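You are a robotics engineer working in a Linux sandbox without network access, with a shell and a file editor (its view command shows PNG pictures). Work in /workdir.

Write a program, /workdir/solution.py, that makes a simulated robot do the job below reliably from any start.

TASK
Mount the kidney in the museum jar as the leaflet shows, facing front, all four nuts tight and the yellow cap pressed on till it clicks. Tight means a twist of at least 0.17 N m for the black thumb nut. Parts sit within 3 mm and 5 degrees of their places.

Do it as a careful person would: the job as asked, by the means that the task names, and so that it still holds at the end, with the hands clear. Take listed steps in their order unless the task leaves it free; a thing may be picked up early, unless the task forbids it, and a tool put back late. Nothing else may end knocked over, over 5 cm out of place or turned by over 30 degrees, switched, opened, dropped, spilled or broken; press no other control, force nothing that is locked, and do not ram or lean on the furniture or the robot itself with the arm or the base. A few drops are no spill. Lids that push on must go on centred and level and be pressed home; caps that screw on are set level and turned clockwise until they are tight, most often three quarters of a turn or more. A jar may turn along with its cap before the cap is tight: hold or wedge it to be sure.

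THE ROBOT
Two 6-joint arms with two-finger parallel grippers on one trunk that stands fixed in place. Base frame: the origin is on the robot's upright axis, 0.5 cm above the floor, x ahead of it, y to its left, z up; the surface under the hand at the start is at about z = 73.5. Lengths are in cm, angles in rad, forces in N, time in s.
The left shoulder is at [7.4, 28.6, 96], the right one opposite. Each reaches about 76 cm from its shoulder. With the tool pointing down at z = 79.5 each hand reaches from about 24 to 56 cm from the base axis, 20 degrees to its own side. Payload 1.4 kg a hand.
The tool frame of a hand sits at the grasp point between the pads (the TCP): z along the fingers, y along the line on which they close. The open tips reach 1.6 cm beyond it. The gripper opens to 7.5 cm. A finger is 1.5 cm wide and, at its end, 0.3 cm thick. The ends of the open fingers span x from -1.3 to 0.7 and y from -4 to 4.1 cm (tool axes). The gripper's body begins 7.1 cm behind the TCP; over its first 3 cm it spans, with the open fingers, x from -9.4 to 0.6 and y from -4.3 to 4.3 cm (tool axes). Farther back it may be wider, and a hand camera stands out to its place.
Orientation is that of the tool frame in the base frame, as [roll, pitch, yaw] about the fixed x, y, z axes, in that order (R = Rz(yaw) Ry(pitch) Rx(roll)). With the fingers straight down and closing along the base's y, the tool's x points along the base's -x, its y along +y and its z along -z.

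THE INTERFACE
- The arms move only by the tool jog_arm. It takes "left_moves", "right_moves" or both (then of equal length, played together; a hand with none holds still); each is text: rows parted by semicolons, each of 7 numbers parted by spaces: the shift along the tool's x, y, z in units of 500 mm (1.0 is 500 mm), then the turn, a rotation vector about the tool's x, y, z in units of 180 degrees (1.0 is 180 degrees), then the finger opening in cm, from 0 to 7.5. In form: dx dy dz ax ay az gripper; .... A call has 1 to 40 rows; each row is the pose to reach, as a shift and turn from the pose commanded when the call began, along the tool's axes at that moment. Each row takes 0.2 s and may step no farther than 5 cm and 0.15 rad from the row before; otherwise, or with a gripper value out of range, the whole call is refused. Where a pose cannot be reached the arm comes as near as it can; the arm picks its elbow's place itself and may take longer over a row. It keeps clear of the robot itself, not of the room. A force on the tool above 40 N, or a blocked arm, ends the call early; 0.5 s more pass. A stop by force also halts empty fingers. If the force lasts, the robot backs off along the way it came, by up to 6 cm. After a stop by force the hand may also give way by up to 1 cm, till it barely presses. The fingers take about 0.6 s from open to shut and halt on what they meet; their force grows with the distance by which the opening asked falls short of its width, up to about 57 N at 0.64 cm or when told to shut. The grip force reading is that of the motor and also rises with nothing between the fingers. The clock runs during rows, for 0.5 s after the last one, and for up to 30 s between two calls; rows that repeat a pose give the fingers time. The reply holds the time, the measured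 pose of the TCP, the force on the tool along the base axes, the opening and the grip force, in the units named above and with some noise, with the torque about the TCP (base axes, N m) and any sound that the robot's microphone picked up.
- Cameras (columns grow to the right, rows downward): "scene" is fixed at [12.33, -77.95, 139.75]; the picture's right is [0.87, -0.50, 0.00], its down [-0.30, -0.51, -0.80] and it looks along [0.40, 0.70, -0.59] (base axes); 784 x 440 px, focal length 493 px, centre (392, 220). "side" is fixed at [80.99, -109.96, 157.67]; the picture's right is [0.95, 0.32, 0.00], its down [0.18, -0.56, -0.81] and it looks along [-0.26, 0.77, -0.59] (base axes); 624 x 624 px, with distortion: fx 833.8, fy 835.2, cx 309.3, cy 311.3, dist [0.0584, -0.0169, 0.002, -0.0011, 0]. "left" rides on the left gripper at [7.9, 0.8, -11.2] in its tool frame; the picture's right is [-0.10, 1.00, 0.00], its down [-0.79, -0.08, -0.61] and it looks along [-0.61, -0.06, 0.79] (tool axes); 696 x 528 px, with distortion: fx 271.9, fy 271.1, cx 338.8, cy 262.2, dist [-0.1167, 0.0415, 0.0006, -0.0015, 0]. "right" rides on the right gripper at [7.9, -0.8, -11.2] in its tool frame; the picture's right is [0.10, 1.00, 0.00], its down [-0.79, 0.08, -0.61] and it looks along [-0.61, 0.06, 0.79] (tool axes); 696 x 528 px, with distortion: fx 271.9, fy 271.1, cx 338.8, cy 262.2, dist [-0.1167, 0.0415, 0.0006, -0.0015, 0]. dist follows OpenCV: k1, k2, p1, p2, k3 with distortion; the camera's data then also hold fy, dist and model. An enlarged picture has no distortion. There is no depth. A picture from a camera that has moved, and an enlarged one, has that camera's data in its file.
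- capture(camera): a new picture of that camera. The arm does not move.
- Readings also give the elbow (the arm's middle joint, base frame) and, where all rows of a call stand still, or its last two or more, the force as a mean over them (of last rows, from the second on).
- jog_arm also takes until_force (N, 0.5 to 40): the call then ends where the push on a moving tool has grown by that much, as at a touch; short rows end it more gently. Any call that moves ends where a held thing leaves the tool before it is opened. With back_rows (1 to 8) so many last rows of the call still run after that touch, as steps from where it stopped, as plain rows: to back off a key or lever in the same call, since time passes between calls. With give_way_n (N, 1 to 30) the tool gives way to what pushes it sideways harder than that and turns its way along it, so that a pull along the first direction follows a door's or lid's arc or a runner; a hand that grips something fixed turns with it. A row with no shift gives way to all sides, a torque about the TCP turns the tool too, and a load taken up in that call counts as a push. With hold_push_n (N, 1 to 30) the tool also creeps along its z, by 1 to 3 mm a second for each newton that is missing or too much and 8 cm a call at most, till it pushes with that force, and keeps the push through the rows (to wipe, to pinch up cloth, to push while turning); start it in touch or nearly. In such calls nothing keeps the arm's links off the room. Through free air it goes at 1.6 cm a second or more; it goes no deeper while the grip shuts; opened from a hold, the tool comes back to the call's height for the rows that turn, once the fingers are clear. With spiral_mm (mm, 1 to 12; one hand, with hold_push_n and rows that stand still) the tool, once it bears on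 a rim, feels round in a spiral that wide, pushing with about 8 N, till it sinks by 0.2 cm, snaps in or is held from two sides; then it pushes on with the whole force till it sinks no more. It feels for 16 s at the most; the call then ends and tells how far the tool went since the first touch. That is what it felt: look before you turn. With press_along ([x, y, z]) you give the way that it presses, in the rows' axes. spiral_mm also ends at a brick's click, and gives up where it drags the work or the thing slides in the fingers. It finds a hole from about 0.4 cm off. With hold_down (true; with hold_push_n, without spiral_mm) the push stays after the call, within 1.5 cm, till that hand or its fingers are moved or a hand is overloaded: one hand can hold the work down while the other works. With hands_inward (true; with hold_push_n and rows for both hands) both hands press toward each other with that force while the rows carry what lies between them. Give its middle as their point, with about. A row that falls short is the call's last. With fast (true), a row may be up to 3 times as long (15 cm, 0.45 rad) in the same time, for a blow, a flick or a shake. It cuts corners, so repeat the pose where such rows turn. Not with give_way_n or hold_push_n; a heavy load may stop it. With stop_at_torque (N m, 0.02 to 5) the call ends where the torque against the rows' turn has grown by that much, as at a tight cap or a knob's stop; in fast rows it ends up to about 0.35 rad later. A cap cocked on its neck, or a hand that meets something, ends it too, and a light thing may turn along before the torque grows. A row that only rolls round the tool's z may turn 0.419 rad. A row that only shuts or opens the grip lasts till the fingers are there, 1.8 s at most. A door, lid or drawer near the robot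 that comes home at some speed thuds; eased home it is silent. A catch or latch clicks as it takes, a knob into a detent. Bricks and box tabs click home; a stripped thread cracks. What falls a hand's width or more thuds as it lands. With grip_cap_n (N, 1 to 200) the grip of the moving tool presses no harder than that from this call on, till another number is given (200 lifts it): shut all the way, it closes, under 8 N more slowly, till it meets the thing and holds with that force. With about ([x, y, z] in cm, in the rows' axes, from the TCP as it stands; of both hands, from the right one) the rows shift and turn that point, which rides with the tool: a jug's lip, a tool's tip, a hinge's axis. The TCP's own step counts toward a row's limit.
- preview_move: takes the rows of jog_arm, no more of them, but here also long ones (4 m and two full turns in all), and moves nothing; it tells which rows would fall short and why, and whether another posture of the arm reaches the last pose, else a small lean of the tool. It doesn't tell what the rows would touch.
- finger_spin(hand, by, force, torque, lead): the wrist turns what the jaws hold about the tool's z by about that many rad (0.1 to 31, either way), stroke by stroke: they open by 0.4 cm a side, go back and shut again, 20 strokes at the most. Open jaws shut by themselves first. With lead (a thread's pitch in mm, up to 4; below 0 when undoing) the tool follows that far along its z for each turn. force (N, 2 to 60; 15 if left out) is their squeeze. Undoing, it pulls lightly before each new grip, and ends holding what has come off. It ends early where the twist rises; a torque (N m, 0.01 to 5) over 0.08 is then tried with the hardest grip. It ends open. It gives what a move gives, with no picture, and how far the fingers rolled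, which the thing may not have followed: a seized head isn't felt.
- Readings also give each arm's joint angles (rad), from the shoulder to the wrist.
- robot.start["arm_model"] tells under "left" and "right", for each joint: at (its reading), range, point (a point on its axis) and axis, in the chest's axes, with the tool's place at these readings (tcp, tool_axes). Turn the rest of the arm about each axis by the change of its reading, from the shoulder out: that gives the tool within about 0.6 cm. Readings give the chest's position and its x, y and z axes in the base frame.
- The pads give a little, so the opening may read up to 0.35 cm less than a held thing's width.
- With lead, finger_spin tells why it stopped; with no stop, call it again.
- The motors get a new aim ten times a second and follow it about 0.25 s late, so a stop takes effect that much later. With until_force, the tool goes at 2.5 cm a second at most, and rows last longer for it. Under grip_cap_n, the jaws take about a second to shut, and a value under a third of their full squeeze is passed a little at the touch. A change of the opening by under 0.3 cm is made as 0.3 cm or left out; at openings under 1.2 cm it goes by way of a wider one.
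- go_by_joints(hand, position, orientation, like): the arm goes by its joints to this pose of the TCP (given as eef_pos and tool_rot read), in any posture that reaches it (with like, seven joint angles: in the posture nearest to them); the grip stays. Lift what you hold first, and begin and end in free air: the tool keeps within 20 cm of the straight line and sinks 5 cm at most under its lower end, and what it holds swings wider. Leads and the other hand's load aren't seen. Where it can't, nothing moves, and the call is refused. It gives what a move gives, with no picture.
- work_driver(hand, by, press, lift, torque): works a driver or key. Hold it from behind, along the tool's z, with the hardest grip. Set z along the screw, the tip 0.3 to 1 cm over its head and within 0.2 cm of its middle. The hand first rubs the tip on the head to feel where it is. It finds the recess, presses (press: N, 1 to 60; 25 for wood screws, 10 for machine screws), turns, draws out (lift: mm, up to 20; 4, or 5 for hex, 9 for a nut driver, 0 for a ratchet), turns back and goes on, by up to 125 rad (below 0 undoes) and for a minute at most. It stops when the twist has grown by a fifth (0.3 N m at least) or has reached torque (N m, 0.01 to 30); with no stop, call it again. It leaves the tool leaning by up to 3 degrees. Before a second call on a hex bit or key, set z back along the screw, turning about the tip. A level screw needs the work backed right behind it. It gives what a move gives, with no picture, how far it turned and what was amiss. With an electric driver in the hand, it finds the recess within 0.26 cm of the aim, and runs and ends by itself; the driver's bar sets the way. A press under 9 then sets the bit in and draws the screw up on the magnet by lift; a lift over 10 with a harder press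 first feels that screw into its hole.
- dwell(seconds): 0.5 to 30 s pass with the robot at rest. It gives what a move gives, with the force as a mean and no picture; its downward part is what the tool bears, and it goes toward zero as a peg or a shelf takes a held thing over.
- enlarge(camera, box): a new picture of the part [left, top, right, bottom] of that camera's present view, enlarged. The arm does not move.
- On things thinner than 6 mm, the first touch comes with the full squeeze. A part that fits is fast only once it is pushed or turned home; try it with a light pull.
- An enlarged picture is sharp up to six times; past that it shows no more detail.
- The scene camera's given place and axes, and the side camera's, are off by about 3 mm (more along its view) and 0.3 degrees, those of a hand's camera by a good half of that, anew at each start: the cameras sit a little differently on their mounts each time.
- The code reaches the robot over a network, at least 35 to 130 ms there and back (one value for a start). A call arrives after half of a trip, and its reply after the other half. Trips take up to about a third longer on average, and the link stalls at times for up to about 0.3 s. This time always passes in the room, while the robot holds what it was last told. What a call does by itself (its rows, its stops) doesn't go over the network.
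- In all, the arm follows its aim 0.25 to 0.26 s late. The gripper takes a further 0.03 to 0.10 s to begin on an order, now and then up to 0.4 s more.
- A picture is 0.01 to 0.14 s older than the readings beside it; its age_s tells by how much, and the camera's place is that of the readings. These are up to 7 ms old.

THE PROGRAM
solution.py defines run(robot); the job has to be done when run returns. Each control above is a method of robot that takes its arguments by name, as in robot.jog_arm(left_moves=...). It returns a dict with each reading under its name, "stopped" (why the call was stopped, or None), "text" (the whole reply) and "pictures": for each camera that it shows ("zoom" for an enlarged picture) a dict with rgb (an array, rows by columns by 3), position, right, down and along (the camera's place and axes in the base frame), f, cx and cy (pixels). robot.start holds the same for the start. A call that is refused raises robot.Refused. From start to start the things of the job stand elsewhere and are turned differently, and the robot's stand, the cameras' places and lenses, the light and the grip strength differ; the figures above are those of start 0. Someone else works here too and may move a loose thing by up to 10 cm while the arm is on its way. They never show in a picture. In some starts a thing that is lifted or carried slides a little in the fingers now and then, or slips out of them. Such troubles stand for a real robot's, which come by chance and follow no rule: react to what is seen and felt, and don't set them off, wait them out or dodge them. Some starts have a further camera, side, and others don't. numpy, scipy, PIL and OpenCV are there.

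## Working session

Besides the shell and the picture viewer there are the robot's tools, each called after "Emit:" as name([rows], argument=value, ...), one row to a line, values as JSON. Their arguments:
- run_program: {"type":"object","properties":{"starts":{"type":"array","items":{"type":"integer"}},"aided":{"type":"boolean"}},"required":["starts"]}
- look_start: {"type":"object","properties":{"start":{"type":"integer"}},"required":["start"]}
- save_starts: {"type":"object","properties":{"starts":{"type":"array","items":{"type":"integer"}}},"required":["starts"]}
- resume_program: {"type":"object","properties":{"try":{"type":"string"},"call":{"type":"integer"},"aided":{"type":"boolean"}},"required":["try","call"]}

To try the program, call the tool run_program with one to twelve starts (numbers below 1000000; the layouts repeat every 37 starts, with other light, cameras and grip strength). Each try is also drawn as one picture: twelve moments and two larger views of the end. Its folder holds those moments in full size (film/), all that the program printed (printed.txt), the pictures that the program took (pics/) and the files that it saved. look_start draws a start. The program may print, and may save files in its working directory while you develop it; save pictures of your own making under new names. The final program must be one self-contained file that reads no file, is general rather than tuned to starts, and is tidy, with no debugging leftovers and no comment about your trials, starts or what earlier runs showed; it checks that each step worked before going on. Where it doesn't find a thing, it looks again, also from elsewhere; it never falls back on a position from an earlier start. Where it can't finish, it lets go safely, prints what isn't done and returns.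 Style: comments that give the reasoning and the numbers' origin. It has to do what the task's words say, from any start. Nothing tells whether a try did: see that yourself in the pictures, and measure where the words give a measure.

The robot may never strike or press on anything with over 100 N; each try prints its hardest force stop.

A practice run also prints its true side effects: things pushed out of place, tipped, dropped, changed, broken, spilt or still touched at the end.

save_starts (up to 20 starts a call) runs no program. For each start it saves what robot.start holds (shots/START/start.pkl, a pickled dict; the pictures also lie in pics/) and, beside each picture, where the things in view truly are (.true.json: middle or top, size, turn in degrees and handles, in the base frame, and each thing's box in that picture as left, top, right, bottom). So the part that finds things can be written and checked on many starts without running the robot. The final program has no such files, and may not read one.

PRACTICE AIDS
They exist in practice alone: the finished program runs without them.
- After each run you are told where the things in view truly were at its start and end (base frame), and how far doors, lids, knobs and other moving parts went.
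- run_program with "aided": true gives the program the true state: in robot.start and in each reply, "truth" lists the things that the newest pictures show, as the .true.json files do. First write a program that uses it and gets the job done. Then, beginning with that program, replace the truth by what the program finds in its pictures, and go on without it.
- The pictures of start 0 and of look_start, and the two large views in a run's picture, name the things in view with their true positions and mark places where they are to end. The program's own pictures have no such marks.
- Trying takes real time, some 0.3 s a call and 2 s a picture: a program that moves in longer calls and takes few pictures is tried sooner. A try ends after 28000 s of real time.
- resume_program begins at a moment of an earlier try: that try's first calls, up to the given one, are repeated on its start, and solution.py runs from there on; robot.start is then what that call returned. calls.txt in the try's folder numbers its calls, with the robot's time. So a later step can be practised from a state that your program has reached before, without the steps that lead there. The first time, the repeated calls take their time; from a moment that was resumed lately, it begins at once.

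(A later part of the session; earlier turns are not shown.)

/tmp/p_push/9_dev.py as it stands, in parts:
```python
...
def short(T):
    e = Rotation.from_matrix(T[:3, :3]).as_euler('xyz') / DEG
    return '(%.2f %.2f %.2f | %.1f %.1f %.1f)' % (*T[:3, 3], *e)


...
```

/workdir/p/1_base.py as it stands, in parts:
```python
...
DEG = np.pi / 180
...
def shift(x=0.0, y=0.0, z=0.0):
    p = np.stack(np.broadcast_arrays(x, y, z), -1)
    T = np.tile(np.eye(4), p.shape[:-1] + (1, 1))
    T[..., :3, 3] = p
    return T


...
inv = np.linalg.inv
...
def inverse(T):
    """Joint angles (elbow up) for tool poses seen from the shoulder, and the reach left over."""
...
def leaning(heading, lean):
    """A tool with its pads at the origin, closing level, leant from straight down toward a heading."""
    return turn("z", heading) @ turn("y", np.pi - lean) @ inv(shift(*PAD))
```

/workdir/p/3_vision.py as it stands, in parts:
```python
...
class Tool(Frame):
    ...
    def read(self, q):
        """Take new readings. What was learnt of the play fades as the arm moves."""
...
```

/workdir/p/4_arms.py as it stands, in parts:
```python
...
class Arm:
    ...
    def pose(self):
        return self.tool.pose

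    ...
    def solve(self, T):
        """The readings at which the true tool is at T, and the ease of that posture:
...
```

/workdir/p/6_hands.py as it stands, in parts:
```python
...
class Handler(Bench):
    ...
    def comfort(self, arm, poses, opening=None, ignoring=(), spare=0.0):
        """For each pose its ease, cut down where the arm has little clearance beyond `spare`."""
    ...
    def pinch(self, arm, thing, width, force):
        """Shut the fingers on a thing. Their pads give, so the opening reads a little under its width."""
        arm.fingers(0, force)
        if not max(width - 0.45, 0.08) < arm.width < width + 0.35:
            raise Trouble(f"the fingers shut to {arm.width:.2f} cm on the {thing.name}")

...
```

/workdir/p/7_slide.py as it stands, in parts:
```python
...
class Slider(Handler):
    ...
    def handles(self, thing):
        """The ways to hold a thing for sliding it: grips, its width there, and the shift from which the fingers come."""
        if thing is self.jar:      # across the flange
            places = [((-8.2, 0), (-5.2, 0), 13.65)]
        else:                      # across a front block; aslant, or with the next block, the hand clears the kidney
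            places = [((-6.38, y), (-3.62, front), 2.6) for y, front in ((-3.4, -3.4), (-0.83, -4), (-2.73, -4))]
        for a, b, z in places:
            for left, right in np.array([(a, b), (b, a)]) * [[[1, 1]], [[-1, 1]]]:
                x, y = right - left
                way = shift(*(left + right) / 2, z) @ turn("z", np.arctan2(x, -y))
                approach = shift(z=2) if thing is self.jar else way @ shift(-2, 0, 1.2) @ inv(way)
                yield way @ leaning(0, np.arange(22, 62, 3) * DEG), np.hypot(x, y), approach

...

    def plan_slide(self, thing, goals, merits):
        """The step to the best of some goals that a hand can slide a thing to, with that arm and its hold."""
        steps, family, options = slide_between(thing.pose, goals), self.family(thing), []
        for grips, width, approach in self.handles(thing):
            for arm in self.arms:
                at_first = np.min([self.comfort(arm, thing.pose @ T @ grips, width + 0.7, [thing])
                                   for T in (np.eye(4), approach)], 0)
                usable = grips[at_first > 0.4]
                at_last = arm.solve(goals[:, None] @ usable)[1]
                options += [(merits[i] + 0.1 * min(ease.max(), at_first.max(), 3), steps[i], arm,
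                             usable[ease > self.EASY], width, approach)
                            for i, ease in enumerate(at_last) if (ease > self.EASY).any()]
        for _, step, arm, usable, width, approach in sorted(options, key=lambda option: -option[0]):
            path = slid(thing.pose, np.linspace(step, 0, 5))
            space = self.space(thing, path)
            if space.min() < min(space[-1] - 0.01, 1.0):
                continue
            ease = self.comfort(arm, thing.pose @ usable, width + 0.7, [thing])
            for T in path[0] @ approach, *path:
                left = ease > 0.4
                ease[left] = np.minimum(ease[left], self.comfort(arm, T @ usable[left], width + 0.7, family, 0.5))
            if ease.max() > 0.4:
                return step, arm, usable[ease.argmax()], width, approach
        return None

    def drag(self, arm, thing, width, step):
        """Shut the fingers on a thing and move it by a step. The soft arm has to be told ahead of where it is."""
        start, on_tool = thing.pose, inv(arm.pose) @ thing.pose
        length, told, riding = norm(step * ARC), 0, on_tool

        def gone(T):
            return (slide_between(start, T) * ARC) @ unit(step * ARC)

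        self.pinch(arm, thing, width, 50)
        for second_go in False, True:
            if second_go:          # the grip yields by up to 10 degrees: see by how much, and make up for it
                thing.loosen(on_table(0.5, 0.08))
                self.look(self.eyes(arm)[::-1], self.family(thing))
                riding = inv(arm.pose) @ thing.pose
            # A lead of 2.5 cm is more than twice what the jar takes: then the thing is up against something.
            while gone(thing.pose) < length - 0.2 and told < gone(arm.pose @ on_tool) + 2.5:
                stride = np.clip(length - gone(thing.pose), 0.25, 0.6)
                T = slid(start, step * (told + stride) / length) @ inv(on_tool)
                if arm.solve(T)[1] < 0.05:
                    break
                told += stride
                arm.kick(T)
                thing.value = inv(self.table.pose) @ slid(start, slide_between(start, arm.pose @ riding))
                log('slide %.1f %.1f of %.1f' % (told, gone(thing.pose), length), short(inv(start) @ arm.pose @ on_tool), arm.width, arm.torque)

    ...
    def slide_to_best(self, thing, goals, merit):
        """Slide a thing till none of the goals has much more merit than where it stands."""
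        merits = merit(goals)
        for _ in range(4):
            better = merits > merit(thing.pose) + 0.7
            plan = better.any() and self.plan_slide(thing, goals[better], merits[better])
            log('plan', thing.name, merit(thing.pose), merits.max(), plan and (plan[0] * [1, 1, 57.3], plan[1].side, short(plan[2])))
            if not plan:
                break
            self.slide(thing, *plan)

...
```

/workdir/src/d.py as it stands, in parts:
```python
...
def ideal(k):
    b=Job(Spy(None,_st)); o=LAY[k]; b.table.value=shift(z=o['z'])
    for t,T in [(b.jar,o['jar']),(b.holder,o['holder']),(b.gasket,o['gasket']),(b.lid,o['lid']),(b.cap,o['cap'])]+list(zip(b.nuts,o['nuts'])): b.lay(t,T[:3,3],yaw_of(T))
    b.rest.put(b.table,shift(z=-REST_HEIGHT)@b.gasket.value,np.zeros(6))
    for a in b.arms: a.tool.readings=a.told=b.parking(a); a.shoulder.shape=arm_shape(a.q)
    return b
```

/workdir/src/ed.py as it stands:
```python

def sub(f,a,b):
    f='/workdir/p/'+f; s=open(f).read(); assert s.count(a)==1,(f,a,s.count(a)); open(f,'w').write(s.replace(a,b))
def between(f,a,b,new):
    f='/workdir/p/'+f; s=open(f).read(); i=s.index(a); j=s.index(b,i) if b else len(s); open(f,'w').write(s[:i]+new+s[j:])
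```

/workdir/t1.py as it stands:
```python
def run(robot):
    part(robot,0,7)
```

```bash
cd /workdir && cp p/7_slide.py /tmp/7.bak && sed -i 's/for y, front in ((-3.4, -3.4), (-0.83, -4), (-2.73, -4))\]/for y, front in ((-3.4, -3.4), (-0.83, -4))]/' p/7_slide.py && Q=1 python3 src/plan.py 0 19 28 34 36 8
```

```text
 0 H FAIL r75:3.1/2.8 (0.0   0) (0.0   0) J(0.0  -0) (0.0  -0) r38:1.7/6.8 r24:9.3/3.1 | 9s
19 H hl+4.2:43 hl-4.2:49 l75:2.8/2.8 l66:4.2/3.4 (0.1  48) hl-2.8:40 (0.4  -1) J(0.0  -0) (0.0  -0) l18:1.8/2.0 r36:10.0/3.2 | 10s
28 H FAIL FAIL (0.0   0) (0.0   0) J(0.0   0) (0.0   0) l43:1.7/2.1 r32:11.5/3.0 | 12s
34 H hl+4.2:43 l75:2.8/2.8 l69:3.7/2.8 (6.3  64) hl-2.8:40 (0.6  -1) J(0.0  -0) (0.0  -0) l20:1.8/2.1 r40:11.3/3.2 | 9s
36 H hl+4.2:40 hl-4.2:49 l75:1.5/1.2 l75:4.6/2.7 (1.9  48) hl-2.8:43 (0.4   0) J(0.0   0) (0.0   0) l35:1.7/1.9 r40:11.6/3.1 | 9s
 8 H hl+4.2:52 hl-4.2:52 hl-4.2:49 l84:3.0/2.5 l81:4.7/3.0 (4.3  64) hl-2.8:49 (0.9   8) J(0.0  -0) (0.0  -0) l55:1.3/1.9 r48:4.9/3.5 | 11s
```

```bash
cd /workdir && cp /tmp/7.bak p/7_slide.py && cat > src/e14.py <<'E'
exec(open('/workdir/src/d.py').read())
for k in map(int,sys.argv[1:]):
    b=ideal(k); t=b.holder; print(k,short(t.pose),'jar',short(b.jar.pose))
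    for grips,w,ap in b.handles(t):
        for arm in b.arms:
            e=arm.solve(t.pose@grips)[1]
            if e.max()<-3: continue
            q,r=inverse(inv(arm.shoulder.pose)@t.pose@grips)
            c=np.min([b.comfort(arm,t.pose@T@grips,w+.7,[t]) for T in (np.eye(4),ap)],0)
            print('  %s %.2f x%.0f'%(arm.side,w,grips[0,0,3]),'ik',e[6:],'reach',r[6:],'comf',c[6:])
E
python3 src/e14.py 0 28 19
```

```text
0 (70.02 10.69 73.50 | 0.0 0.0 -118.0) jar (50.30 -6.70 73.50 | 0.0 0.0 -96.0)
  left 2.76 x-5 ik [1.05 2.16 3.22 4.24 5.2  6.09 6.93 7.68] reach [1.08 2.19 3.26 4.28 5.25 6.15 6.98 7.74] comf [-3.2  -1.96 -1.86 -1.86 -1.41 -0.58 -0.26 -1.6 ]
  left 2.76 x5 ik [ 3.48  4.62  5.72  6.77  7.75  8.67  9.52 10.21] reach [ 3.52  4.67  5.77  6.82  7.81  8.74  9.59 10.36] comf [-0.86 -1.6  -1.5  -1.32 -1.1  -0.86 -0.86 -1.6 ]
  left 4.20 x5 ik [-0.74  0.12  0.94  1.74  2.51  3.24  3.93  4.57] reach [-0.74  0.13  0.96  1.77  2.54  3.28  3.97  4.62] comf [-0.74  0.12  0.2  -0.05 -1.51 -4.28 -6.95 -8.83]
  right 4.20 x5 ik [-4.22 -3.08 -1.99 -0.95  0.02  0.92  1.77  2.54] reach [-4.22 -3.08 -1.99 -0.95  0.03  0.95  1.8   2.58] comf [-4.22 -3.08 -1.99 -0.95 -0.63 -1.86 -4.6  -7.68]
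  left 3.04 x-5 ik [-1.68 -0.81  0.04  0.84  1.62  2.36  3.06  3.71] reach [-1.68 -0.81  0.04  0.86  1.65  2.4   3.1   3.76] comf [-1.68 -0.81  0.04  0.68  0.75  0.81  0.89 -1.6 ]
  left 3.04 x5 ik [2.96 4.06 5.12 6.13 7.09 7.98 8.8  9.55] reach [3.   4.11 5.17 6.19 7.14 8.04 8.86 9.61] comf [-0.09 -0.12 -0.13 -0.15 -0.15 -0.14 -0.13 -1.6 ]
  right 3.04 x5 ik [-6.01 -5.07 -4.16 -3.28 -2.44 -1.64 -0.9  -0.21] reach [-6.01 -5.07 -4.16 -3.28 -2.44 -1.64 -0.9  -0.21] comf [-6.01 -5.07 -4.16 -3.28 -2.44 -1.64 -0.9  -0.21]
28 (69.34 18.19 75.00 | 0.0 0.0 -111.0) jar (52.50 -1.60 75.00 | 0.0 0.0 -98.0)
  left 2.76 x-5 ik [ 3.48  4.61  5.71  6.75  7.74  8.67  9.54 10.33] reach [ 3.53  4.66  5.76  6.81  7.8   8.74  9.6  10.39] comf [-3.2  -1.96 -1.86 -1.86 -1.41 -2.33 -5.57 -8.8 ]
  left 2.76 x5 ik [ 5.77  6.94  8.07  9.14 10.16 11.12 10.95  9.9 ] reach [ 5.83  7.    8.13  9.21 10.23 11.18 12.07 12.88] comf [-0.86 -1.6  -1.5  -1.32 -1.1  -2.33 -5.57 -8.8 ]
  left 4.20 x-5 ik [-4.81 -4.38 -3.97 -3.57 -3.19 -2.81 -2.44 -2.08] reach [-4.81 -4.38 -3.97 -3.57 -3.19 -2.81 -2.44 -2.08] comf [-4.81 -4.38 -3.97 -3.57 -3.19 -2.81 -2.44 -2.08]
  left 4.20 x5 ik [1.31 2.17 3.   3.8  4.58 5.33 6.04 6.7 ] reach [1.34 2.2  3.04 3.85 4.63 5.38 6.09 6.76] comf [-0.1  -0.61 -1.03 -1.33 -1.51 -2.39 -4.45 -7.68]
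  right 4.20 x5 ik [-7.94 -6.79 -5.67 -4.61 -3.59 -2.64 -1.75 -0.94] reach [-7.94 -6.79 -5.67 -4.61 -3.59 -2.64 -1.75 -0.94] comf [-7.94 -6.79 -5.67 -4.61 -3.59 -2.64 -3.39 -6.18]
  left 3.04 x-5 ik [0.77 1.66 2.53 3.36 4.17 4.94 5.68 6.36] reach [0.79 1.69 2.56 3.41 4.22 4.99 5.73 6.41] comf [-1.   -0.11  0.47  0.68  0.75  0.81  0.89 -1.6 ]
  left 3.04 x5 ik [ 5.15  6.26  7.34  8.37  9.36 10.28 11.11 10.58] reach [ 5.2   6.32  7.4   8.44  9.42 10.34 11.2  11.98] comf [-0.09 -0.12 -0.13 -0.15 -0.15 -2.33 -5.57 -8.8 ]
19 (59.41 24.35 74.40 | 0.0 0.0 -121.0) jar (49.60 4.80 74.40 | 0.0 0.0 -96.0)
  left 2.76 x-5 ik [11.11 11.09 10.77 10.45 10.14  9.83  9.53  9.24] reach [11.18 12.17 13.14 14.06 14.94 15.76 16.53 17.23] comf [-3.2  -1.96 -1.86 -1.86 -1.41 -2.33 -5.57 -7.97]
  left 2.76 x5 ik [11.58 11.01 10.48  9.98  9.51  9.09  8.41  7.32] reach [16.68 17.78 18.83 19.84 20.79 21.68 22.49 23.21] comf [-0.86 -1.6  -1.5  -1.32 -1.1  -2.33 -5.57 -8.8 ]
  left 4.20 x-5 ik [ 0.48  0.44  0.38  0.28  0.14 -0.03 -0.25 -0.53] reach [ 0.49  0.46  0.39  0.29  0.15 -0.03 -0.25 -0.53] comf [ 0.15  0.07 -0.04 -0.19 -0.38 -0.61 -0.88 -1.22]
  left 4.20 x5 ik [11.75 11.45 11.15 10.86 10.41  9.99  9.47  8.42] reach [15.08 16.11 17.11 18.06 18.97 19.81 20.59 21.29] comf [ 0.87  1.16  1.15  1.14  1.13  1.14  1.14 -1.6 ]
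  right 4.20 x5 ik [-6.05 -5.02 -4.02 -3.06 -2.15 -1.28 -0.48  0.25] reach [-6.05 -5.02 -4.02 -3.06 -2.15 -1.28 -0.48  0.27] comf [-6.05 -5.02 -4.02 -3.06 -2.15 -1.28 -0.48 -1.6 ]
  left 3.04 x-5 ik [6.84 7.41 7.97 7.68 7.18 6.68 6.19 5.7 ] reach [ 6.89  7.47  8.02  8.56  9.08  9.59 10.07 10.55] comf [-1.   -0.11  0.47  0.68  0.75  0.81  0.89 -1.6 ]
  left 3.04 x5 ik [11.12 10.52  9.95  9.43  8.94  8.45  7.35  6.23] reach [17.58 18.76 19.89 20.97 21.99 22.93 23.78 24.55] comf [-0.09 -0.12 -0.13 -0.15 -0.15 -2.33 -5.57 -8.8 ]
```

```bash
cd /workdir && cat > src/e14.py <<'E'
exec(open('/workdir/src/d.py').read())
for k in map(int,sys.argv[1:]):
    b=ideal(k); t=b.holder; arm=b.left
    leans=np.arange(40,62,3)
    for x in -5,5:
      for y in -3.4,-3.7,-3.9,-4.1:
        for z in 1.8,2.2,2.6,3.0:
            grips=shift(x,y,z)@leaning(np.pi/2,leans*DEG)
            print(x,y,z,b.comfort(arm,t.pose@grips,2.76+.7,[t])/4)
E
python3 src/e14.py 0
```

```text
-5 -3.4 1.8 [-0.8  -0.51 -0.8  -0.6  -0.33 -0.14 -0.39 -1.2 ]
-5 -3.4 2.2 [-0.8  -0.5  -0.72 -0.61 -0.34 -0.14 -0.01 -0.8 ]
-5 -3.4 2.6 [-0.8  -0.49 -0.47 -0.47 -0.35 -0.14 -0.07 -0.4 ]
-5 -3.4 3.0 [-0.73 -0.5  -0.47 -0.47 -0.36 -0.14 -0.07 -0.07]
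-5 -3.7 1.8 [-0.54 -0.73 -0.7  -0.36 -0.14  0.04 -0.39 -1.2 ]
-5 -3.7 2.2 [-0.53 -0.72 -0.71 -0.37 -0.14  0.03  0.01 -0.8 ]
-5 -3.7 2.6 [-0.54 -0.47 -0.47 -0.38 -0.14 -0.01  0.06 -0.4 ]
-5 -3.7 3.0 [-0.55 -0.47 -0.47 -0.39 -0.14 -0.02  0.05 -0.  ]
-5 -3.9 1.8 [-0.54 -0.8  -0.5  -0.16 -0.03  0.13 -0.39 -1.2 ]
-5 -3.9 2.2 [-0.53 -0.72 -0.51 -0.17 -0.04  0.13  0.01 -0.8 ]
-5 -3.9 2.6 [-0.47 -0.47 -0.47 -0.18 -0.05  0.13  0.18 -0.4 ]
-5 -3.9 3.0 [-0.47 -0.47 -0.47 -0.19 -0.06  0.12  0.15 -0.  ]
-5 -4.1 1.8 [-0.74 -0.69 -0.3  -0.09  0.13  0.19 -0.39 -1.2 ]
-5 -4.1 2.2 [-0.73 -0.7  -0.31 -0.1   0.13  0.18  0.01 -0.8 ]
-5 -4.1 2.6 [-0.47 -0.47 -0.31 -0.11  0.13  0.17  0.24 -0.4 ]
-5 -4.1 3.0 [-0.47 -0.47 -0.32 -0.12  0.13  0.17  0.24 -0.  ]
5 -3.4 1.8 [-0.24 -0.47 -0.35 -0.33 -0.25 -0.21 -0.39 -1.2 ]
5 -3.4 2.2 [-0.23 -0.48 -0.36 -0.33 -0.26 -0.21 -0.21 -0.8 ]
5 -3.4 2.6 [-0.22 -0.4  -0.37 -0.33 -0.27 -0.21 -0.21 -0.4 ]
5 -3.4 3.0 [-0.21 -0.37 -0.38 -0.37 -0.28 -0.21 -0.21 -0.21]
5 -3.7 1.8 [-0.43 -0.31 -0.21 -0.21 -0.17 -0.12 -0.39 -1.2 ]
5 -3.7 2.2 [-0.48 -0.32 -0.21 -0.21 -0.18 -0.12 -0.12 -0.8 ]
5 -3.7 2.6 [-0.47 -0.33 -0.21 -0.21 -0.19 -0.12 -0.12 -0.4 ]
5 -3.7 3.0 [-0.46 -0.34 -0.23 -0.21 -0.2  -0.12 -0.12 -0.12]
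5 -3.9 1.8 [-0.24 -0.22 -0.12 -0.12 -0.12 -0.11 -0.39 -1.2 ]
5 -3.9 2.2 [-0.29 -0.23 -0.13 -0.12 -0.12 -0.12 -0.08 -0.8 ]
5 -3.9 2.6 [-0.3  -0.21 -0.14 -0.12 -0.12 -0.12 -0.09 -0.4 ]
5 -3.9 3.0 [-0.32 -0.21 -0.15 -0.12 -0.12 -0.12 -0.1  -0.06]
5 -4.1 1.8 [-0.09 -0.06 -0.02 -0.02 -0.02 -0.02 -0.39 -1.2 ]
5 -4.1 2.2 [-0.1  -0.07 -0.03 -0.02 -0.02 -0.02 -0.02 -0.8 ]
5 -4.1 2.6 [-0.11 -0.08 -0.04 -0.02 -0.02 -0.02 -0.02 -0.4 ]
5 -4.1 3.0 [-0.16 -0.09 -0.05 -0.02 -0.02 -0.02 -0.02 -0.02]
```

```bash
cd /workdir && cat > /tmp/e.py <<'E'
exec(open('/workdir/src/ed.py').read())
sub('7_slide.py','''    def plan_slide(self, thing, goals, merits):
        """The step to the best of some goals that a hand can slide a thing to, with that arm and its hold."""''',
'''    def plan_slide(self, thing, goals, merits, least):
        """The step to the best of some goals that a hand can slide a thing to with at least so much ease,
        with that arm and its hold."""''')
sub('7_slide.py','''usable = grips[at_first > 0.4]''','''usable = grips[(at_first > 0.4) & (arm.solve(thing.pose @ grips)[1] > least)]''')
sub('7_slide.py','''                             usable[ease > self.EASY], width, approach)
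                            for i, ease in enumerate(at_last) if (ease > self.EASY).any()]''','''                             usable[ease > least], width, approach)
                            for i, ease in enumerate(at_last) if (ease > least).any()]''')
sub('7_slide.py','''            plan = better.any() and self.plan_slide(thing, goals[better], merits[better])
''','''            choice = thing, goals[better], merits[better]
            plan = better.any() and (self.plan_slide(*choice, 1.5) or self.plan_slide(*choice, 0.5))
''')
sub('7_slide.py','''        self.pinch(arm, thing, width, 50)
''','''        self.pinch(arm, thing, width, 50 if thing is self.jar else 20)
''')
E
python3 /tmp/e.py; Q=1 python3 src/plan.py 0 19 28 34 36 8 9 24; ./mk t1.py
```

```text
 0 H hl-3.0:52 l81:3.4/2.3 l69:3.6/2.9 (0.0  57) hl-2.8:52 (0.1   0) J(0.0  -0) (0.0  -0) r38:1.7/6.8 r24:9.3/3.1 | 9s
19 H hl-3.0:49 l75:2.2/2.8 l66:4.1/3.4 (0.4  47) hl-2.8:40 (0.4   0) J(0.0  -0) (0.0  -0) l18:1.8/2.0 r36:10.0/3.2 | 8s
28 H hl-3.0:49 l84:1.6/0.8 l75:3.5/2.2 (2.1  43) hl-2.8:46 (0.2  -0) J(0.0   0) (0.0   0) l43:1.7/2.1 r32:11.5/3.0 | 8s
34 H hl-3.0:49 l72:2.6/2.5 l69:3.4/2.8 (2.6  52) hl-2.8:40 (0.4   0) J(0.0  -0) (0.0  -0) l20:1.8/2.1 r40:11.3/3.2 | 8s
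36 H hl-3.0:49 l75:1.2/1.2 l75:4.5/2.7 (1.8  47) hl-2.8:43 (0.3   0) J(0.0   0) (0.0   0) l35:1.7/1.9 r40:11.6/3.1 | 8s
 8 H hl+4.2:52 hl-3.0:49 l84:2.9/2.5 l81:4.9/3.0 (3.9  64) hl-2.8:49 hl+2.8:46 (0.5   2) J(0.0  -0) (0.0  -0) l55:1.3/1.9 r48:4.9/3.5 | 9s
 9 H hl-4.2:55 l84:1.9/1.4 l81:2.7/2.0 (3.2  48) hl-2.8:40 (0.4   2) J(0.0  -0) (0.0  -0) l52:1.7/1.5 r56:0.7/0.3 | 9s
24 H jl-3.0:61 hl-3.0:49 l87:3.2/2.4 l72:5.1/3.2 (0.3  41) hl-2.8:43 (0.3   0) J(0.6  12) (0.6  12) l50:1.2/1.1 r40:3.1/4.1 | 9s
```

Emit:
run_program(starts=[0,5,9,28,19,24])

```text
start 0: the program ran to its end; ended at 547 s after 480 calls; force stops 0; side effects: none; picture: runs/038_start0/film.png
truly, at the start (base frame, cm): blue backing plate middle [73.2, 9.0, 79.9], turned -118.0 degrees; kidney mount middle [67.0, 12.3, 79.9], turned -118.0 degrees; red fibre gasket middle [43.6, 21.0, 75.1], turned -111.0 degrees; clear jar lid middle [54.9, -39.5, 74.9], turned 77.0 degrees; black thumb nut middle [39.3, -16.7, 74.2], turned 158.0 degrees; black thumb nut middle [35.1, -21.5, 74.2], turned 26.0 degrees; black thumb nut middle [45.5, -19.0, 74.2], turned -27.0 degrees; black thumb nut middle [44.5, -24.4, 74.2], turned 146.0 degrees; yellow filler cap middle [35.7, -38.6, 74.3], turned -18.0 degrees; museum jar middle [50.3, -6.7, 81.8], turned -96.0 degrees; gasket rest middle [43.6, 21.0, 74.2], turned -111.0 degrees
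truly, at the end (base frame, cm): blue backing plate middle [52.2, -6.8, 81.3], turned -96.0 degrees; kidney mount middle [49.7, -6.7, 81.3], turned -96.0 degrees; red fibre gasket middle [50.4, -6.7, 87.7], turned -96.0 degrees; clear jar lid middle [50.2, -6.8, 89.3], turned 84.0 degrees; black thumb nut middle [39.3, -16.7, 74.2], turned 158.0 degrees; black thumb nut middle [35.1, -21.5, 74.2], turned 26.0 degrees; black thumb nut middle [45.5, -19.0, 74.2], turned -27.0 degrees; black thumb nut middle [44.5, -24.4, 74.2], turned 146.0 degrees; yellow filler cap middle [35.7, -38.6, 74.3], turned -18.0 degrees; museum jar middle [50.3, -6.7, 81.8], turned -96.0 degrees; gasket rest middle [43.6, 21.0, 74.2], turned -111.0 degrees; plate holder middle [70.3, 10.7, 75.2], turned -116.0 degrees; leaflet middle [82.7, -30.7, 86.8], turned -103.0 degrees
Mishap: I don't see the holder where it should be

start 5: the program ran to its end; ended at 468 s after 368 calls; force stops 0; side effects: none; picture: runs/038_start5/film.png
truly, at the start (base frame, cm): blue backing plate middle [52.6, 28.0, 79.5], turned -52.0 degrees; kidney mount middle [47.0, 23.7, 79.5], turned -52.0 degrees; red fibre gasket middle [34.2, 19.4, 74.7], turned -72.0 degrees; clear jar lid middle [78.5, -15.4, 74.5], turned -133.0 degrees; black thumb nut middle [48.7, -4.5, 73.8], turned 68.0 degrees; black thumb nut middle [52.4, -25.2, 73.8], turned 125.0 degrees; black thumb nut middle [65.1, -8.8, 73.8], turned -33.0 degrees; black thumb nut middle [50.7, -19.2, 73.8], turned 12.0 degrees; yellow filler cap middle [57.9, -23.8, 73.9], turned -110.0 degrees; gasket rest middle [34.2, 19.4, 73.8], turned -72.0 degrees; plate holder middle [49.7, 25.8, 74.8], turned -52.0 degrees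; museum jar middle [57.1, 3.3, 81.5], turned -60.0 degrees
truly, at the end (base frame, cm): blue backing plate middle [58.9, 4.3, 80.9], turned -60.0 degrees; kidney mount middle [56.5, 3.0, 80.9], turned -60.0 degrees; red fibre gasket middle [57.1, 3.3, 87.3], turned -59.0 degrees; clear jar lid middle [57.2, 3.4, 88.9], turned -60.0 degrees; black thumb nut middle [48.7, -4.5, 73.8], turned 68.0 degrees; black thumb nut middle [52.4, -25.2, 73.8], turned 125.0 degrees; black thumb nut middle [65.1, -8.8, 73.8], turned -33.0 degrees; black thumb nut middle [50.7, -19.2, 73.8], turned 12.0 degrees; yellow filler cap middle [57.9, -23.8, 73.9], turned -110.0 degrees; museum jar middle [57.1, 3.3, 81.5], turned -60.0 degrees; plate holder middle [49.6, 25.8, 74.8], turned -52.0 degrees; gasket rest middle [34.2, 19.4, 73.8], turned -72.0 degrees; leaflet middle [94.0, 8.8, 86.4], turned -56.0 degrees

start 9: the program ran to its end; ended at 442 s after 360 calls; force stops 0; side effects: none; picture: runs/038_start9/film.png
truly, at the start (base frame, cm): blue backing plate middle [66.2, 25.8, 79.9], turned -106.0 degrees; kidney mount middle [59.4, 27.8, 79.8], turned -106.0 degrees; red fibre gasket middle [45.4, 21.9, 75.1], turned -89.0 degrees; clear jar lid middle [72.2, -23.7, 74.9], turned -25.0 degrees; black thumb nut middle [47.0, -9.6, 74.2], turned -18.0 degrees; black thumb nut middle [45.9, -20.4, 74.2], turned 8.0 degrees; black thumb nut middle [47.8, -4.3, 74.2], turned -2.0 degrees; black thumb nut middle [54.5, -22.4, 74.2], turned 39.0 degrees; yellow filler cap middle [51.4, -36.2, 74.3], turned 114.0 degrees; gasket rest middle [45.4, 21.9, 74.2], turned -89.0 degrees; museum jar middle [59.9, 2.2, 81.8], turned -88.0 degrees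; plate holder middle [62.7, 26.8, 75.2], turned -106.0 degrees
truly, at the end (base frame, cm): blue backing plate middle [61.8, 2.3, 81.3], turned -88.0 degrees; kidney mount middle [59.3, 2.2, 81.3], turned -88.0 degrees; red fibre gasket middle [59.9, 2.3, 87.7], turned -88.0 degrees; clear jar lid middle [59.9, 2.3, 89.3], turned -88.0 degrees; black thumb nut middle [47.0, -9.6, 74.2], turned -18.0 degrees; black thumb nut middle [45.9, -20.4, 74.2], turned 8.0 degrees; black thumb nut middle [47.8, -4.3, 74.2], turned -2.0 degrees; black thumb nut middle [54.5, -22.4, 74.2], turned 39.0 degrees; yellow filler cap middle [51.4, -36.2, 74.3], turned 114.0 degrees; museum jar middle [59.9, 2.2, 81.8], turned -88.0 degrees; plate holder middle [63.9, 27.2, 75.2], turned -106.0 degrees; gasket rest middle [45.4, 21.9, 74.2], turned -89.0 degrees; leaflet middle [98.6, -14.6, 86.7], turned -97.0 degrees

start 28: the program ran to its end; ended at 341 s after 353 calls; force stops 0; side effects: jar holder is still touched; picture: runs/038_start28/film.png
truly, at the start (base frame, cm): blue backing plate middle [72.7, 16.9, 81.4], turned -111.0 degrees; kidney mount middle [66.1, 19.4, 81.3], turned -111.0 degrees; red fibre gasket middle [52.0, 20.8, 76.6], turned -127.0 degrees; clear jar lid middle [56.4, -26.4, 76.4], turned 66.0 degrees; black thumb nut middle [38.4, -12.0, 75.7], turned 18.0 degrees; black thumb nut middle [31.8, -13.3, 75.7], turned -23.0 degrees; black thumb nut middle [34.0, -7.0, 75.7], turned -9.0 degrees; black thumb nut middle [38.7, -18.0, 75.7], turned 2.0 degrees; yellow filler cap middle [38.7, -29.7, 75.8], turned -11.0 degrees; museum jar middle [52.5, -1.6, 83.3], turned -98.0 degrees; gasket rest middle [52.0, 20.8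, 75.7], turned -127.0 degrees
truly, at the end (base frame, cm): blue backing plate middle [72.6, 16.8, 81.4], turned -110.0 degrees; kidney mount middle [65.9, 19.3, 81.3], turned -110.0 degrees; red fibre gasket middle [52.0, 20.8, 76.6], turned -127.0 degrees; clear jar lid middle [56.4, -26.4, 76.4], turned 66.0 degrees; black thumb nut middle [38.4, -12.0, 75.7], turned 18.0 degrees; black thumb nut middle [31.8, -13.3, 75.7], turned -23.0 degrees; black thumb nut middle [34.0, -7.0, 75.7], turned -9.0 degrees; black thumb nut middle [38.7, -18.0, 75.7], turned 2.0 degrees; yellow filler cap middle [38.7, -29.7, 75.8], turned -11.0 degrees; plate holder middle [69.2, 18.1, 76.7], turned -110.0 degrees; gasket rest middle [52.0, 20.8, 75.7], turned -127.0 degrees; museum jar middle [52.0, -1.6, 83.3], turned -90.0 degrees
Mishap: the fingers shut to 3.45 cm on the holder
Mishap: the fingers shut to 3.41 cm on the holder
Mishap: the fingers shut to 3.48 cm on the holder
Mishap: the fingers shut to 3.43 cm on the holder
Mishap: the fingers shut to 3.41 cm on the holder
FAILED the blue plate in the rear groove

start 19: the program ran to its end; ended at 578 s after 457 calls; force stops 0; side effects: none; picture: runs/038_start19/film.png
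truly, at the start (base frame, cm): blue backing plate middle [62.5, 22.5, 80.8], turned -121.0 degrees; kidney mount middle [56.4, 26.1, 80.7], turned -121.0 degrees; red fibre gasket middle [41.8, 29.9, 76.0], turned -87.0 degrees; clear jar lid middle [50.5, -28.2, 75.8], turned 55.0 degrees; black thumb nut middle [33.9, -4.6, 75.1], turned -24.0 degrees; black thumb nut middle [47.6, -11.8, 75.1], turned -36.0 degrees; black thumb nut middle [38.4, -10.8, 75.1], turned 18.0 degrees; black thumb nut middle [32.0, -13.4, 75.1], turned 7.0 degrees; yellow filler cap middle [38.2, -17.7, 75.2], turned 24.0 degrees; molar tooth middle [49.4, -54.8, 77.7], turned -96.0 degrees; incisor tooth middle [48.8, -60.5, 78.0], turned -96.0 degrees; gasket rest middle [41.8, 29.9, 75.1], turned -87.0 degrees; premolar tooth middle [48.2, -66.3, 77.8], turned -96.0 degrees; canine tooth middle [55.9, -55.4, 78.2], turned -96.0 degrees; molar tooth middle [55.4, -61.2, 77.7], turned -96.0 degrees; tooth holder middle [51.8, -63.8, 76.2], turned -96.0 degrees
truly, at the end (base frame, cm): blue backing plate middle [51.5, 4.7, 82.2], turned -96.0 degrees; kidney mount middle [49.0, 4.9, 82.2], turned -96.0 degrees; red fibre gasket middle [49.7, 4.8, 88.6], turned -96.0 degrees; clear jar lid middle [49.7, 4.9, 90.2], turned 84.0 degrees; black thumb nut middle [33.9, -4.6, 75.1], turned -24.0 degrees; black thumb nut middle [47.6, -11.8, 75.1], turned -36.0 degrees; black thumb nut middle [38.4, -10.8, 75.1], turned 18.0 degrees; black thumb nut middle [32.0, -13.4, 75.1], turned 7.0 degrees; yellow filler cap middle [38.2, -17.7, 75.2], turned 24.0 degrees; museum jar middle [49.6, 4.8, 82.7], turned -96.0 degrees; plate holder middle [59.8, 24.2, 76.1], turned -121.0 degrees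; gasket rest middle [41.8, 29.9, 75.1], turned -87.0 degrees; leaflet middle [78.8, -20.5, 87.6], turned -85.0 degrees
Mishap: the fingers shut to 3.42 cm on the holder

start 24: the program ran to its end; ended at 502 s after 419 calls; force stops 0; side effects: none; picture: runs/038_start24/film.png
truly, at the start (base frame, cm): blue backing plate middle [70.4, 12.4, 81.0], turned -106.0 degrees; kidney mount middle [63.6, 14.3, 81.0], turned -106.0 degrees; red fibre gasket middle [47.0, 20.7, 76.2], turned -101.0 degrees; clear jar lid middle [65.1, -31.9, 76.0], turned 27.0 degrees; black thumb nut middle [39.7, -17.4, 75.3], turned 1.0 degrees; black thumb nut middle [45.1, -26.7, 75.3], turned 2.0 degrees; black thumb nut middle [45.0, -10.2, 75.3], turned -38.0 degrees; black thumb nut middle [38.4, -22.5, 75.3], turned -4.0 degrees; yellow filler cap middle [44.0, -20.4, 75.4], turned 91.0 degrees; gasket rest middle [47.0, 20.7, 75.3], turned -101.0 degrees
truly, at the end (base frame, cm): blue backing plate middle [59.0, -6.9, 82.4], turned -81.0 degrees; kidney mount middle [56.4, -7.1, 82.4], turned -81.0 degrees; red fibre gasket middle [57.0, -7.1, 88.8], turned -81.0 degrees; clear jar lid middle [57.1, -7.1, 90.4], turned 99.0 degrees; black thumb nut middle [39.7, -17.4, 75.3], turned 1.0 degrees; black thumb nut middle [45.1, -26.7, 75.3], turned 2.0 degrees; black thumb nut middle [45.0, -10.2, 75.3], turned -38.0 degrees; black thumb nut middle [38.4, -22.5, 75.3], turned -4.0 degrees; yellow filler cap middle [44.0, -20.4, 75.4], turned 91.0 degrees; museum jar middle [57.0, -7.1, 82.9], turned -81.0 degrees; plate holder middle [67.1, 13.5, 76.3], turned -105.0 degrees; gasket rest middle [47.0, 20.7, 75.3], turned -101.0 degrees
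```

```bash
cd /workdir && ./L 038.0 'STEP 2' 'guess' 150 | head -60; ./L 038.5 'STEP 7' 'guess' 150 | head -40
```

```text
[43 75s] ===== STEP 2 the blue plate in the rear groove clock 38.6
[43 91s] plan holder -17.177631071809245 1.8011432789804256 (array([ 0., 0., 56.]), 'left', '(-5.34 -4.11 3.18 | -180.0 52.0 -114.7)')
[48 100s] o010 0.3s l:0.73/-/0.76 holder (70.04 10.37 0.00 | 0.0 -0.0 -117.5) d0.37; blue p (-0.03 3.62 0.78 | 0.1 0.0 -0.1) d0.00; kidney (-0.00 -2.3
[51 103s] o011 0.6s l:0.80/0.97/0.71 holder (70.02 10.37 0.00 | 0.0 -0.0 -117.5) d0.02; blue p (-0.03 3.62 0.78 | 0.1 0.0 -0.1) d0.00; kidney (-0.00 -
[56 107s] o012 0.3s l:0.74/-/0.76 holder (70.02 10.35 0.00 | 0.0 -0.0 -117.5) d0.02; blue p (-0.03 3.62 0.78 | 0.1 0.0 -0.1) d0.00; kidney (-0.00 -2.3
[60 110s] o013 0.2s l:0.77/-/0.71 holder (70.02 10.33 0.00 | 0.0 -0.0 -117.5) d0.02; blue p (-0.03 3.62 0.78 | 0.1 0.0 -0.1) d0.00; kidney (0.00 -2.38
[63 113s] slide 0.6 0.6 of 6.8 (-0.32 0.12 -0.18 | 0.3 0.1 5.2) 3.06 [-0.01 -0.18 0.14]
[64 114s] slide 1.2 1.2 of 6.8 (-0.24 -0.09 -0.22 | 0.2 0.4 9.5) 3.04 [-0.07 0.04 -0.07]
[65 116s] slide 1.8 1.8 of 6.8 (0.02 -0.16 -0.23 | 0.0 0.3 14.4) 3.04 [-0.05 0.11 -0.07]
[66 117s] slide 2.4 2.3 of 6.8 (0.14 -0.11 -0.16 | -0.0 0.4 18.9) 3.04 [ 0.02 0.17 -0.13]
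[67 118s] slide 3.0 2.9 of 6.8 (0.18 -0.17 -0.23 | 0.1 0.1 23.7) 3.04 [-0.02 0.03 -0.06]
[68 119s] slide 3.6 3.5 of 6.8 (0.27 -0.12 -0.18 | -0.0 0.0 28.5) 3.04 [ 0. 0.12 -0.18]
[69 120s] slide 4.2 4.1 of 6.8 (0.30 -0.08 -0.26 | -0.2 0.0 33.4) 3.04 [ 0.04 -0.13 -0.02]
[70 121s] slide 4.8 4.7 of 6.8 (0.36 -0.12 -0.30 | -0.4 0.0 38.2) 3.04 [ 0.17 -0.06 -0.08]
[71 123s] slide 5.4 5.3 of 6.8 (-0.02 -0.15 -0.32 | -0.2 0.0 43.5) 3.01 [ 0. -0.19 0.09]
[72 124s] slide 6.0 5.9 of 6.8 (0.28 -0.13 -0.29 | -0.4 0.2 48.1) 3.01 [-0.07 -0.04 -0.05]
[73 125s] slide 6.6 6.5 of 6.8 (0.39 -0.24 -0.33 | -0.9 0.4 53.3) 3.01 [-0.11 -0.07 -0.08]
[74 126s] slide 6.9 6.8 of 6.8 (0.35 -0.26 -0.32 | -0.8 0.2 55.8) 2.99 [-0.02 -0.1 -0.05]
[78 134s] o014 4.6s s:0.87/0.95/0.67 r:0.81/0.82/0.18 l:0.74/-/0.78 holder (69.11 9.65 0.00 | 0.0 -0.0 -72.2) d0.71; blue p (-0.03 3.64 0.78 | 0.2 0.0
[79 138s] slide 7.5 6.3 of 6.8 (-0.46 -0.50 -0.32 | -0.6 0.7 62.0) 2.94 [-0.13 0.09 -0.09]
[80 139s] slide 8.1 6.8 of 6.8 (-0.27 -0.53 -0.38 | -0.3 0.9 66.6) 2.92 [-0.2 0.07 -0.04]
[87 150s] o015 5.2s l:0.64/0.86/0.70 r:0.80/0.77/0.26 s:0.88/0.92/0.62 holder (68.86 9.15 0.07 | 0.0 0.0 -68.3) d0.92; blue p (-0.02 3.66 0.78 | 0.2 0
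[87 150s] plan holder 1.430942756325964 1.8011432789804256 False
[87 150s] grip left 1.3879536329564317 (-5.30 0.00 10.75 | 180.0 87.0 180.0)
[92 159s] o016 0.8s l:0.70/0.91/0.42 holder (68.87 9.16 0.07 | 0.0 0.0 -68.3) d0.01; blue p (-0.03 3.66 0.78 | 0.2 0.0 -0.2) d0.00; kidney (0.01 -2.36
[95 162s] o017 1.1s l:0.67/0.89/0.44 holder (68.88 9.16 0.07 | 0.0 0.0 -68.3) d0.01; blue p (-0.03 3.65 0.78 | 0.1 0.0 -0.1) d0.01; kidney (0.01 -2.36
[97 165s] shut 0.41
[107 179s] o018 0.7s l:0.84/0.80 r:0.95/0.70 s:0.83/0.79 blue p (10.40 0.04 5.82 | 177.0 -87.2 -176.8) d0.08; jar (50.10 -6.76 -0.00 | 0.0 -0.0 -95.7)
[107 179s] inspect [ 0.08 0.2 12.74 -0.07 0.21 0.4 ] doubt 0.018
[119 191s] o019 1.1s l:0.87/0.75 r:0.95/0.64 s:0.80/0.79 blue p (10.40 0.04 5.80 | 175.8 -87.2 -175.5) d0.02; jar (50.09 -6.76 -0.00 | 0.0 -0.0 -95.7)
[119 191s] inspect [-0.05 0.15 12.11 0.31 -0.03 0.07] doubt 0.015
[131 202s] o020 1.0s l:0.86/0.77 r:0.94/0.64 s:0.80/0.79 blue p (10.40 0.05 5.78 | 175.6 -87.2 -175.3) d0.02; jar (50.09 -6.76 0.00 | 0.0 -0.0 -95.7) 
[131 202s] inspect [-0.07 0.09 12.08 0.13 0.03 0.07] doubt 0.014
[140 209s] lower 11.45 [-0.08 0.06 11.58 0.11 -0.08 0.11]
[141 210s] lower 11.10 [-0.07 0.07 11.36 0.34 -0.12 0.1 ]
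[142 211s] rub [-0.11 0.03 11.27 -0.05 0. 0.32]
[143 211s] lower 10.75 [-0.06 0.07 11.08 0.42 -0.22 0.15]
[144 212s] rub [-0.11 -0.05 10.93 -0.11 -0.03 0.21]
[145 213s] lower 10.40 [-0.12 0.03 10.68 0.32 0.03 -0.05]
[146 214s] rub [-0.15 -0.05 10.42 -0.34 0.19 0.16]
[147 215s] lower 9.20 [-0.12 -0.07 9.53 0.08 -0.01 0.01]
[148 215s] rub [-0.19 -0.05 9.18 -0.67 0.27 0.4 ]
[149 216s] lower 8.00 [-0.13 -0.02 8.24 -0. 0.01 0.18]
[150 217s] lower 6.80 [-0.02 -0.01 6.94 0.08 -0.06 0.08]
[151 218s] lower 5.60 [-0.02 -0.03 5.77 0.04 -0.05 -0.04]
[152 219s] lower 4.40 [-0.1 0.05 4.68 0.35 0.14 0.17]
[153 219s] rub [-0.09 -0.05 4.51 -0.25 0.13 0.16]
[154 220s] lower 3.20 [-0.02 0.04 3.55 0.19 -0.09 -0.07]
[167 232s] o021 1.3s l:0.85/0.75 r:0.94/0.64 s:0.80/0.80 blue p (10.41 0.05 5.78 | 175.1 -87.3 -174.8) d0.01; jar (50.08 -6.76 -0.00 | 0.0 -0.0 -95.7)
[167 232s] inspect [ 0.04 0.14 12.21 0.47 -0.13 0.03] doubt 0.014
[172 237s] lower 11.45 [-0.14 -0.02 11.58 0.11 0.26 -0.02]
[173 237s] lower 11.10 [-0.14 -0.02 11.14 -0.13 0.27 0.01]
[174 238s] lower 10.75 [-0.14 0.01 10.86 0.02 0.25 0.06]
[175 239s] lower 10.40 [-0.15 -0.02 10.43 -0.04 0.25 0.06]
[176 240s] lower 9.20 [-0.16 -0.06 9.3 -0.08 0.24 0.08]
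[177 241s] lower 8.00 [-0.1 0.06 8.15 -0.21 0.16 0.09]
[178 241s] lower 6.80 [-0.04 0.04 6.95 -0.27 0.17 0.01]
[179 242s] lower 5.60 [-0.03 0.01 5.73 -0.08 0. 0.25]
[180 243s] lower 4.40 [-0.12 0.01 4.42 0.05 0.3 0.1 ]
[181 244s] lower 3.20 [-0.1 0.07 3.31 -0.04 0.28 -0.03]
[236 351s] ===== STEP 7 the lid on the gasket clock 289.0
[242 358s] o026 0.6s r:0.82 l:0.60 s:0.80 lid (77.99 -15.30 -0.00 | 0.0 -0.0 -133.1) d0.05
[246 360s] o027 0.2s r:0.83 lid (78.00 -15.30 -0.00 | 0.0 -0.0 -133.1) d0.01
[255 365s] draw -0.3 [-0.01 -0.02 -0.25] [-1.1 0.3 2.2]
[256 366s] draw 0.0 [ 0.1 -0.01 -0.32] [5. 2.7 0.8]
[257 367s] draw 0.3 [-0.34 -0.11 -0.3 ] [1.3 0.9 1.6]
[258 368s] draw 0.5999999999999999 [-0.59 -0.23 -0.23] [3.9 1.2 1.3]
[259 369s] draw 0.8999999999999999 [-0.91 -0.2 -0.26] [4.4 1.7 1.5]
[260 370s] draw 1.2 [-1.42 -0.26 -0.23] [5.6 1. 3.1]
[261 371s] draw 1.4999999999999998 [-1.6 -0.32 -0.26] [1.8 0.8 1.9]
[262 372s] draw 1.8 [-1.83 -0.4 -0.28] [4.3 0.8 2. ]
[263 373s] draw 2.1 [-2.18 -0.5 -0.27] [3.8 0.3 2.6]
[264 375s] draw 2.4 [-2.42 -0.55 -0.29] [2.9 0.6 1.9]
[265 376s] draw 2.7 [-2.81 -0.65 -0.31] [-3.3 0. 4.3]
[266 377s] draw 3.0 [-3.03 -0.7 -0.3 ] [2.9 1.5 2. ]
[271 382s] o028 0.6s r:0.81 l:0.68 s:0.80 lid (74.63 -16.31 0.00 | 0.0 -0.0 -133.8) d1.96
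[271 382s] grip right 1.1217270011887308 (0.61 -0.55 2.58 | 180.0 52.0 -42.0)
[281 388s] o029 0.3s r:0.79 lid (74.73 -16.38 0.00 | 0.0 0.0 -133.8) d0.12
[289 393s] o030 0.4s r:0.73 lid (74.77 -16.38 0.00 | 0.0 0.0 -133.8) d0.04
[295 398s] shut 1.92
[313 430s] o031 6.7s r:0.77/0.81/0.86/0.77/0.91 l:0.80/0.81/0.74/0.71/0.89 s:0.93/0.73/0.19/0.54/0.68 lid (1.24 -0.02 2.41 | 140.5 35.2 -55.3) d0.37; 
[313 430s] inspect [-0.28 0.17 2.89 -0.09 0.39 -0.19] doubt 0.015
[319 448s] o032 8.5s r:0.78/0.84/0.90/0.84/0.91 l:0.79/0.82/0.85/0.72/0.91 s:0.90/0.72/0.16/0.62/0.67 lid (1.24 -0.02 2.41 | 140.5 35.1 -55.3) d0.00; 
[319 448s] inspect [ 0.05 -0.04 3.58 -0.12 0.03 0.02] doubt 0.015
[323 461s] o033 5.8s r:0.79/0.84/0.91/0.85/0.91 l:0.80/0.83/0.85/0.74/0.91 s:0.90/0.72/0.16/0.62/0.68 lid (1.24 -0.02 2.42 | 140.5 35.1 -55.3) d0.00; 
[323 461s] inspect [ 0.04 -0.04 3.58 -0.18 0.04 -0. ] doubt 0.014
[327 474s] o034 6.3s r:0.78/0.84/0.89/0.83/0.91 l:0.81/0.84/0.84/0.74/0.91 s:0.90/0.72/0.15/0.62/0.67 lid (1.24 -0.02 2.42 | 140.5 35.1 -55.3) d0.00; 
[327 474s] inspect [ 0.04 -0.04 3.58 -0.21 0.05 -0.02] doubt 0.014
[340 499s] o035 10.0s r:0.76/0.84/0.88/0.73/0.91 l:0.73/0.82/0.78/0.73/0.90 s:0.90/0.66/0.15/0.58/0.64 lid (1.23 -0.02 2.42 | 140.5 35.0 -55.4) d0.00;
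[340 499s] inspect [ 0.03 -0.16 2.32 -0.51 0.04 -0.03] doubt 0.015
[352 517s] o036 5.5s r:0.79/0.86/0.92/0.82/0.93 l:0.82/0.82/0.84/0.75/0.90 s:0.94/0.73/0.14/0.61/0.69 lid (1.24 -0.02 2.41 | 140.4 35.0 -55.3) d0.01; 
[352 517s] inspect [-0.03 0.12 3.06 0.29 -0.03 0.07] doubt 0.014
[357 532s] o037 6.9s r:0.75/0.85/0.82/0.73/0.92 l:0.85/0.83/0.84/0.75/0.89 s:0.90/0.68/0.12/0.58/0.66 lid (1.24 -0.02 2.42 | 140.5 35.1 -55.3) d0.00; 
[357 532s] inspect [-0.02 -0.03 2.71 -0.08 -0.08 0.14] doubt 0.014
[358 536s] lower 1.98 [-0.01 -0. 1.84 -0.27 0.11 -0.12]
[359 537s] lower 1.63 [ 0.01 -0. 1.35 -0.23 0.04 -0.05]
[360 538s] lower 1.28 [ 0.01 -0.01 0.84 -0.37 0.06 -0.05]
[361 538s] lower 0.93 [ 0.01 -0.02 0.46 -0.21 0. 0.02]
[362 540s] lower -0.20 [0.02 0.15 0.03 0.4 0.02 0.08]
[368 552s] o038 7.6s r:0.82/0.79/0.93/0.83/0.85 l:0.85/0.83/0.35/0.54/0.85 s:0.79/0.62/0.20/0.19/0.50 lid (0.05 0.10 14.40 | 0.2 0.1 0.0) d0.11; jar (
```

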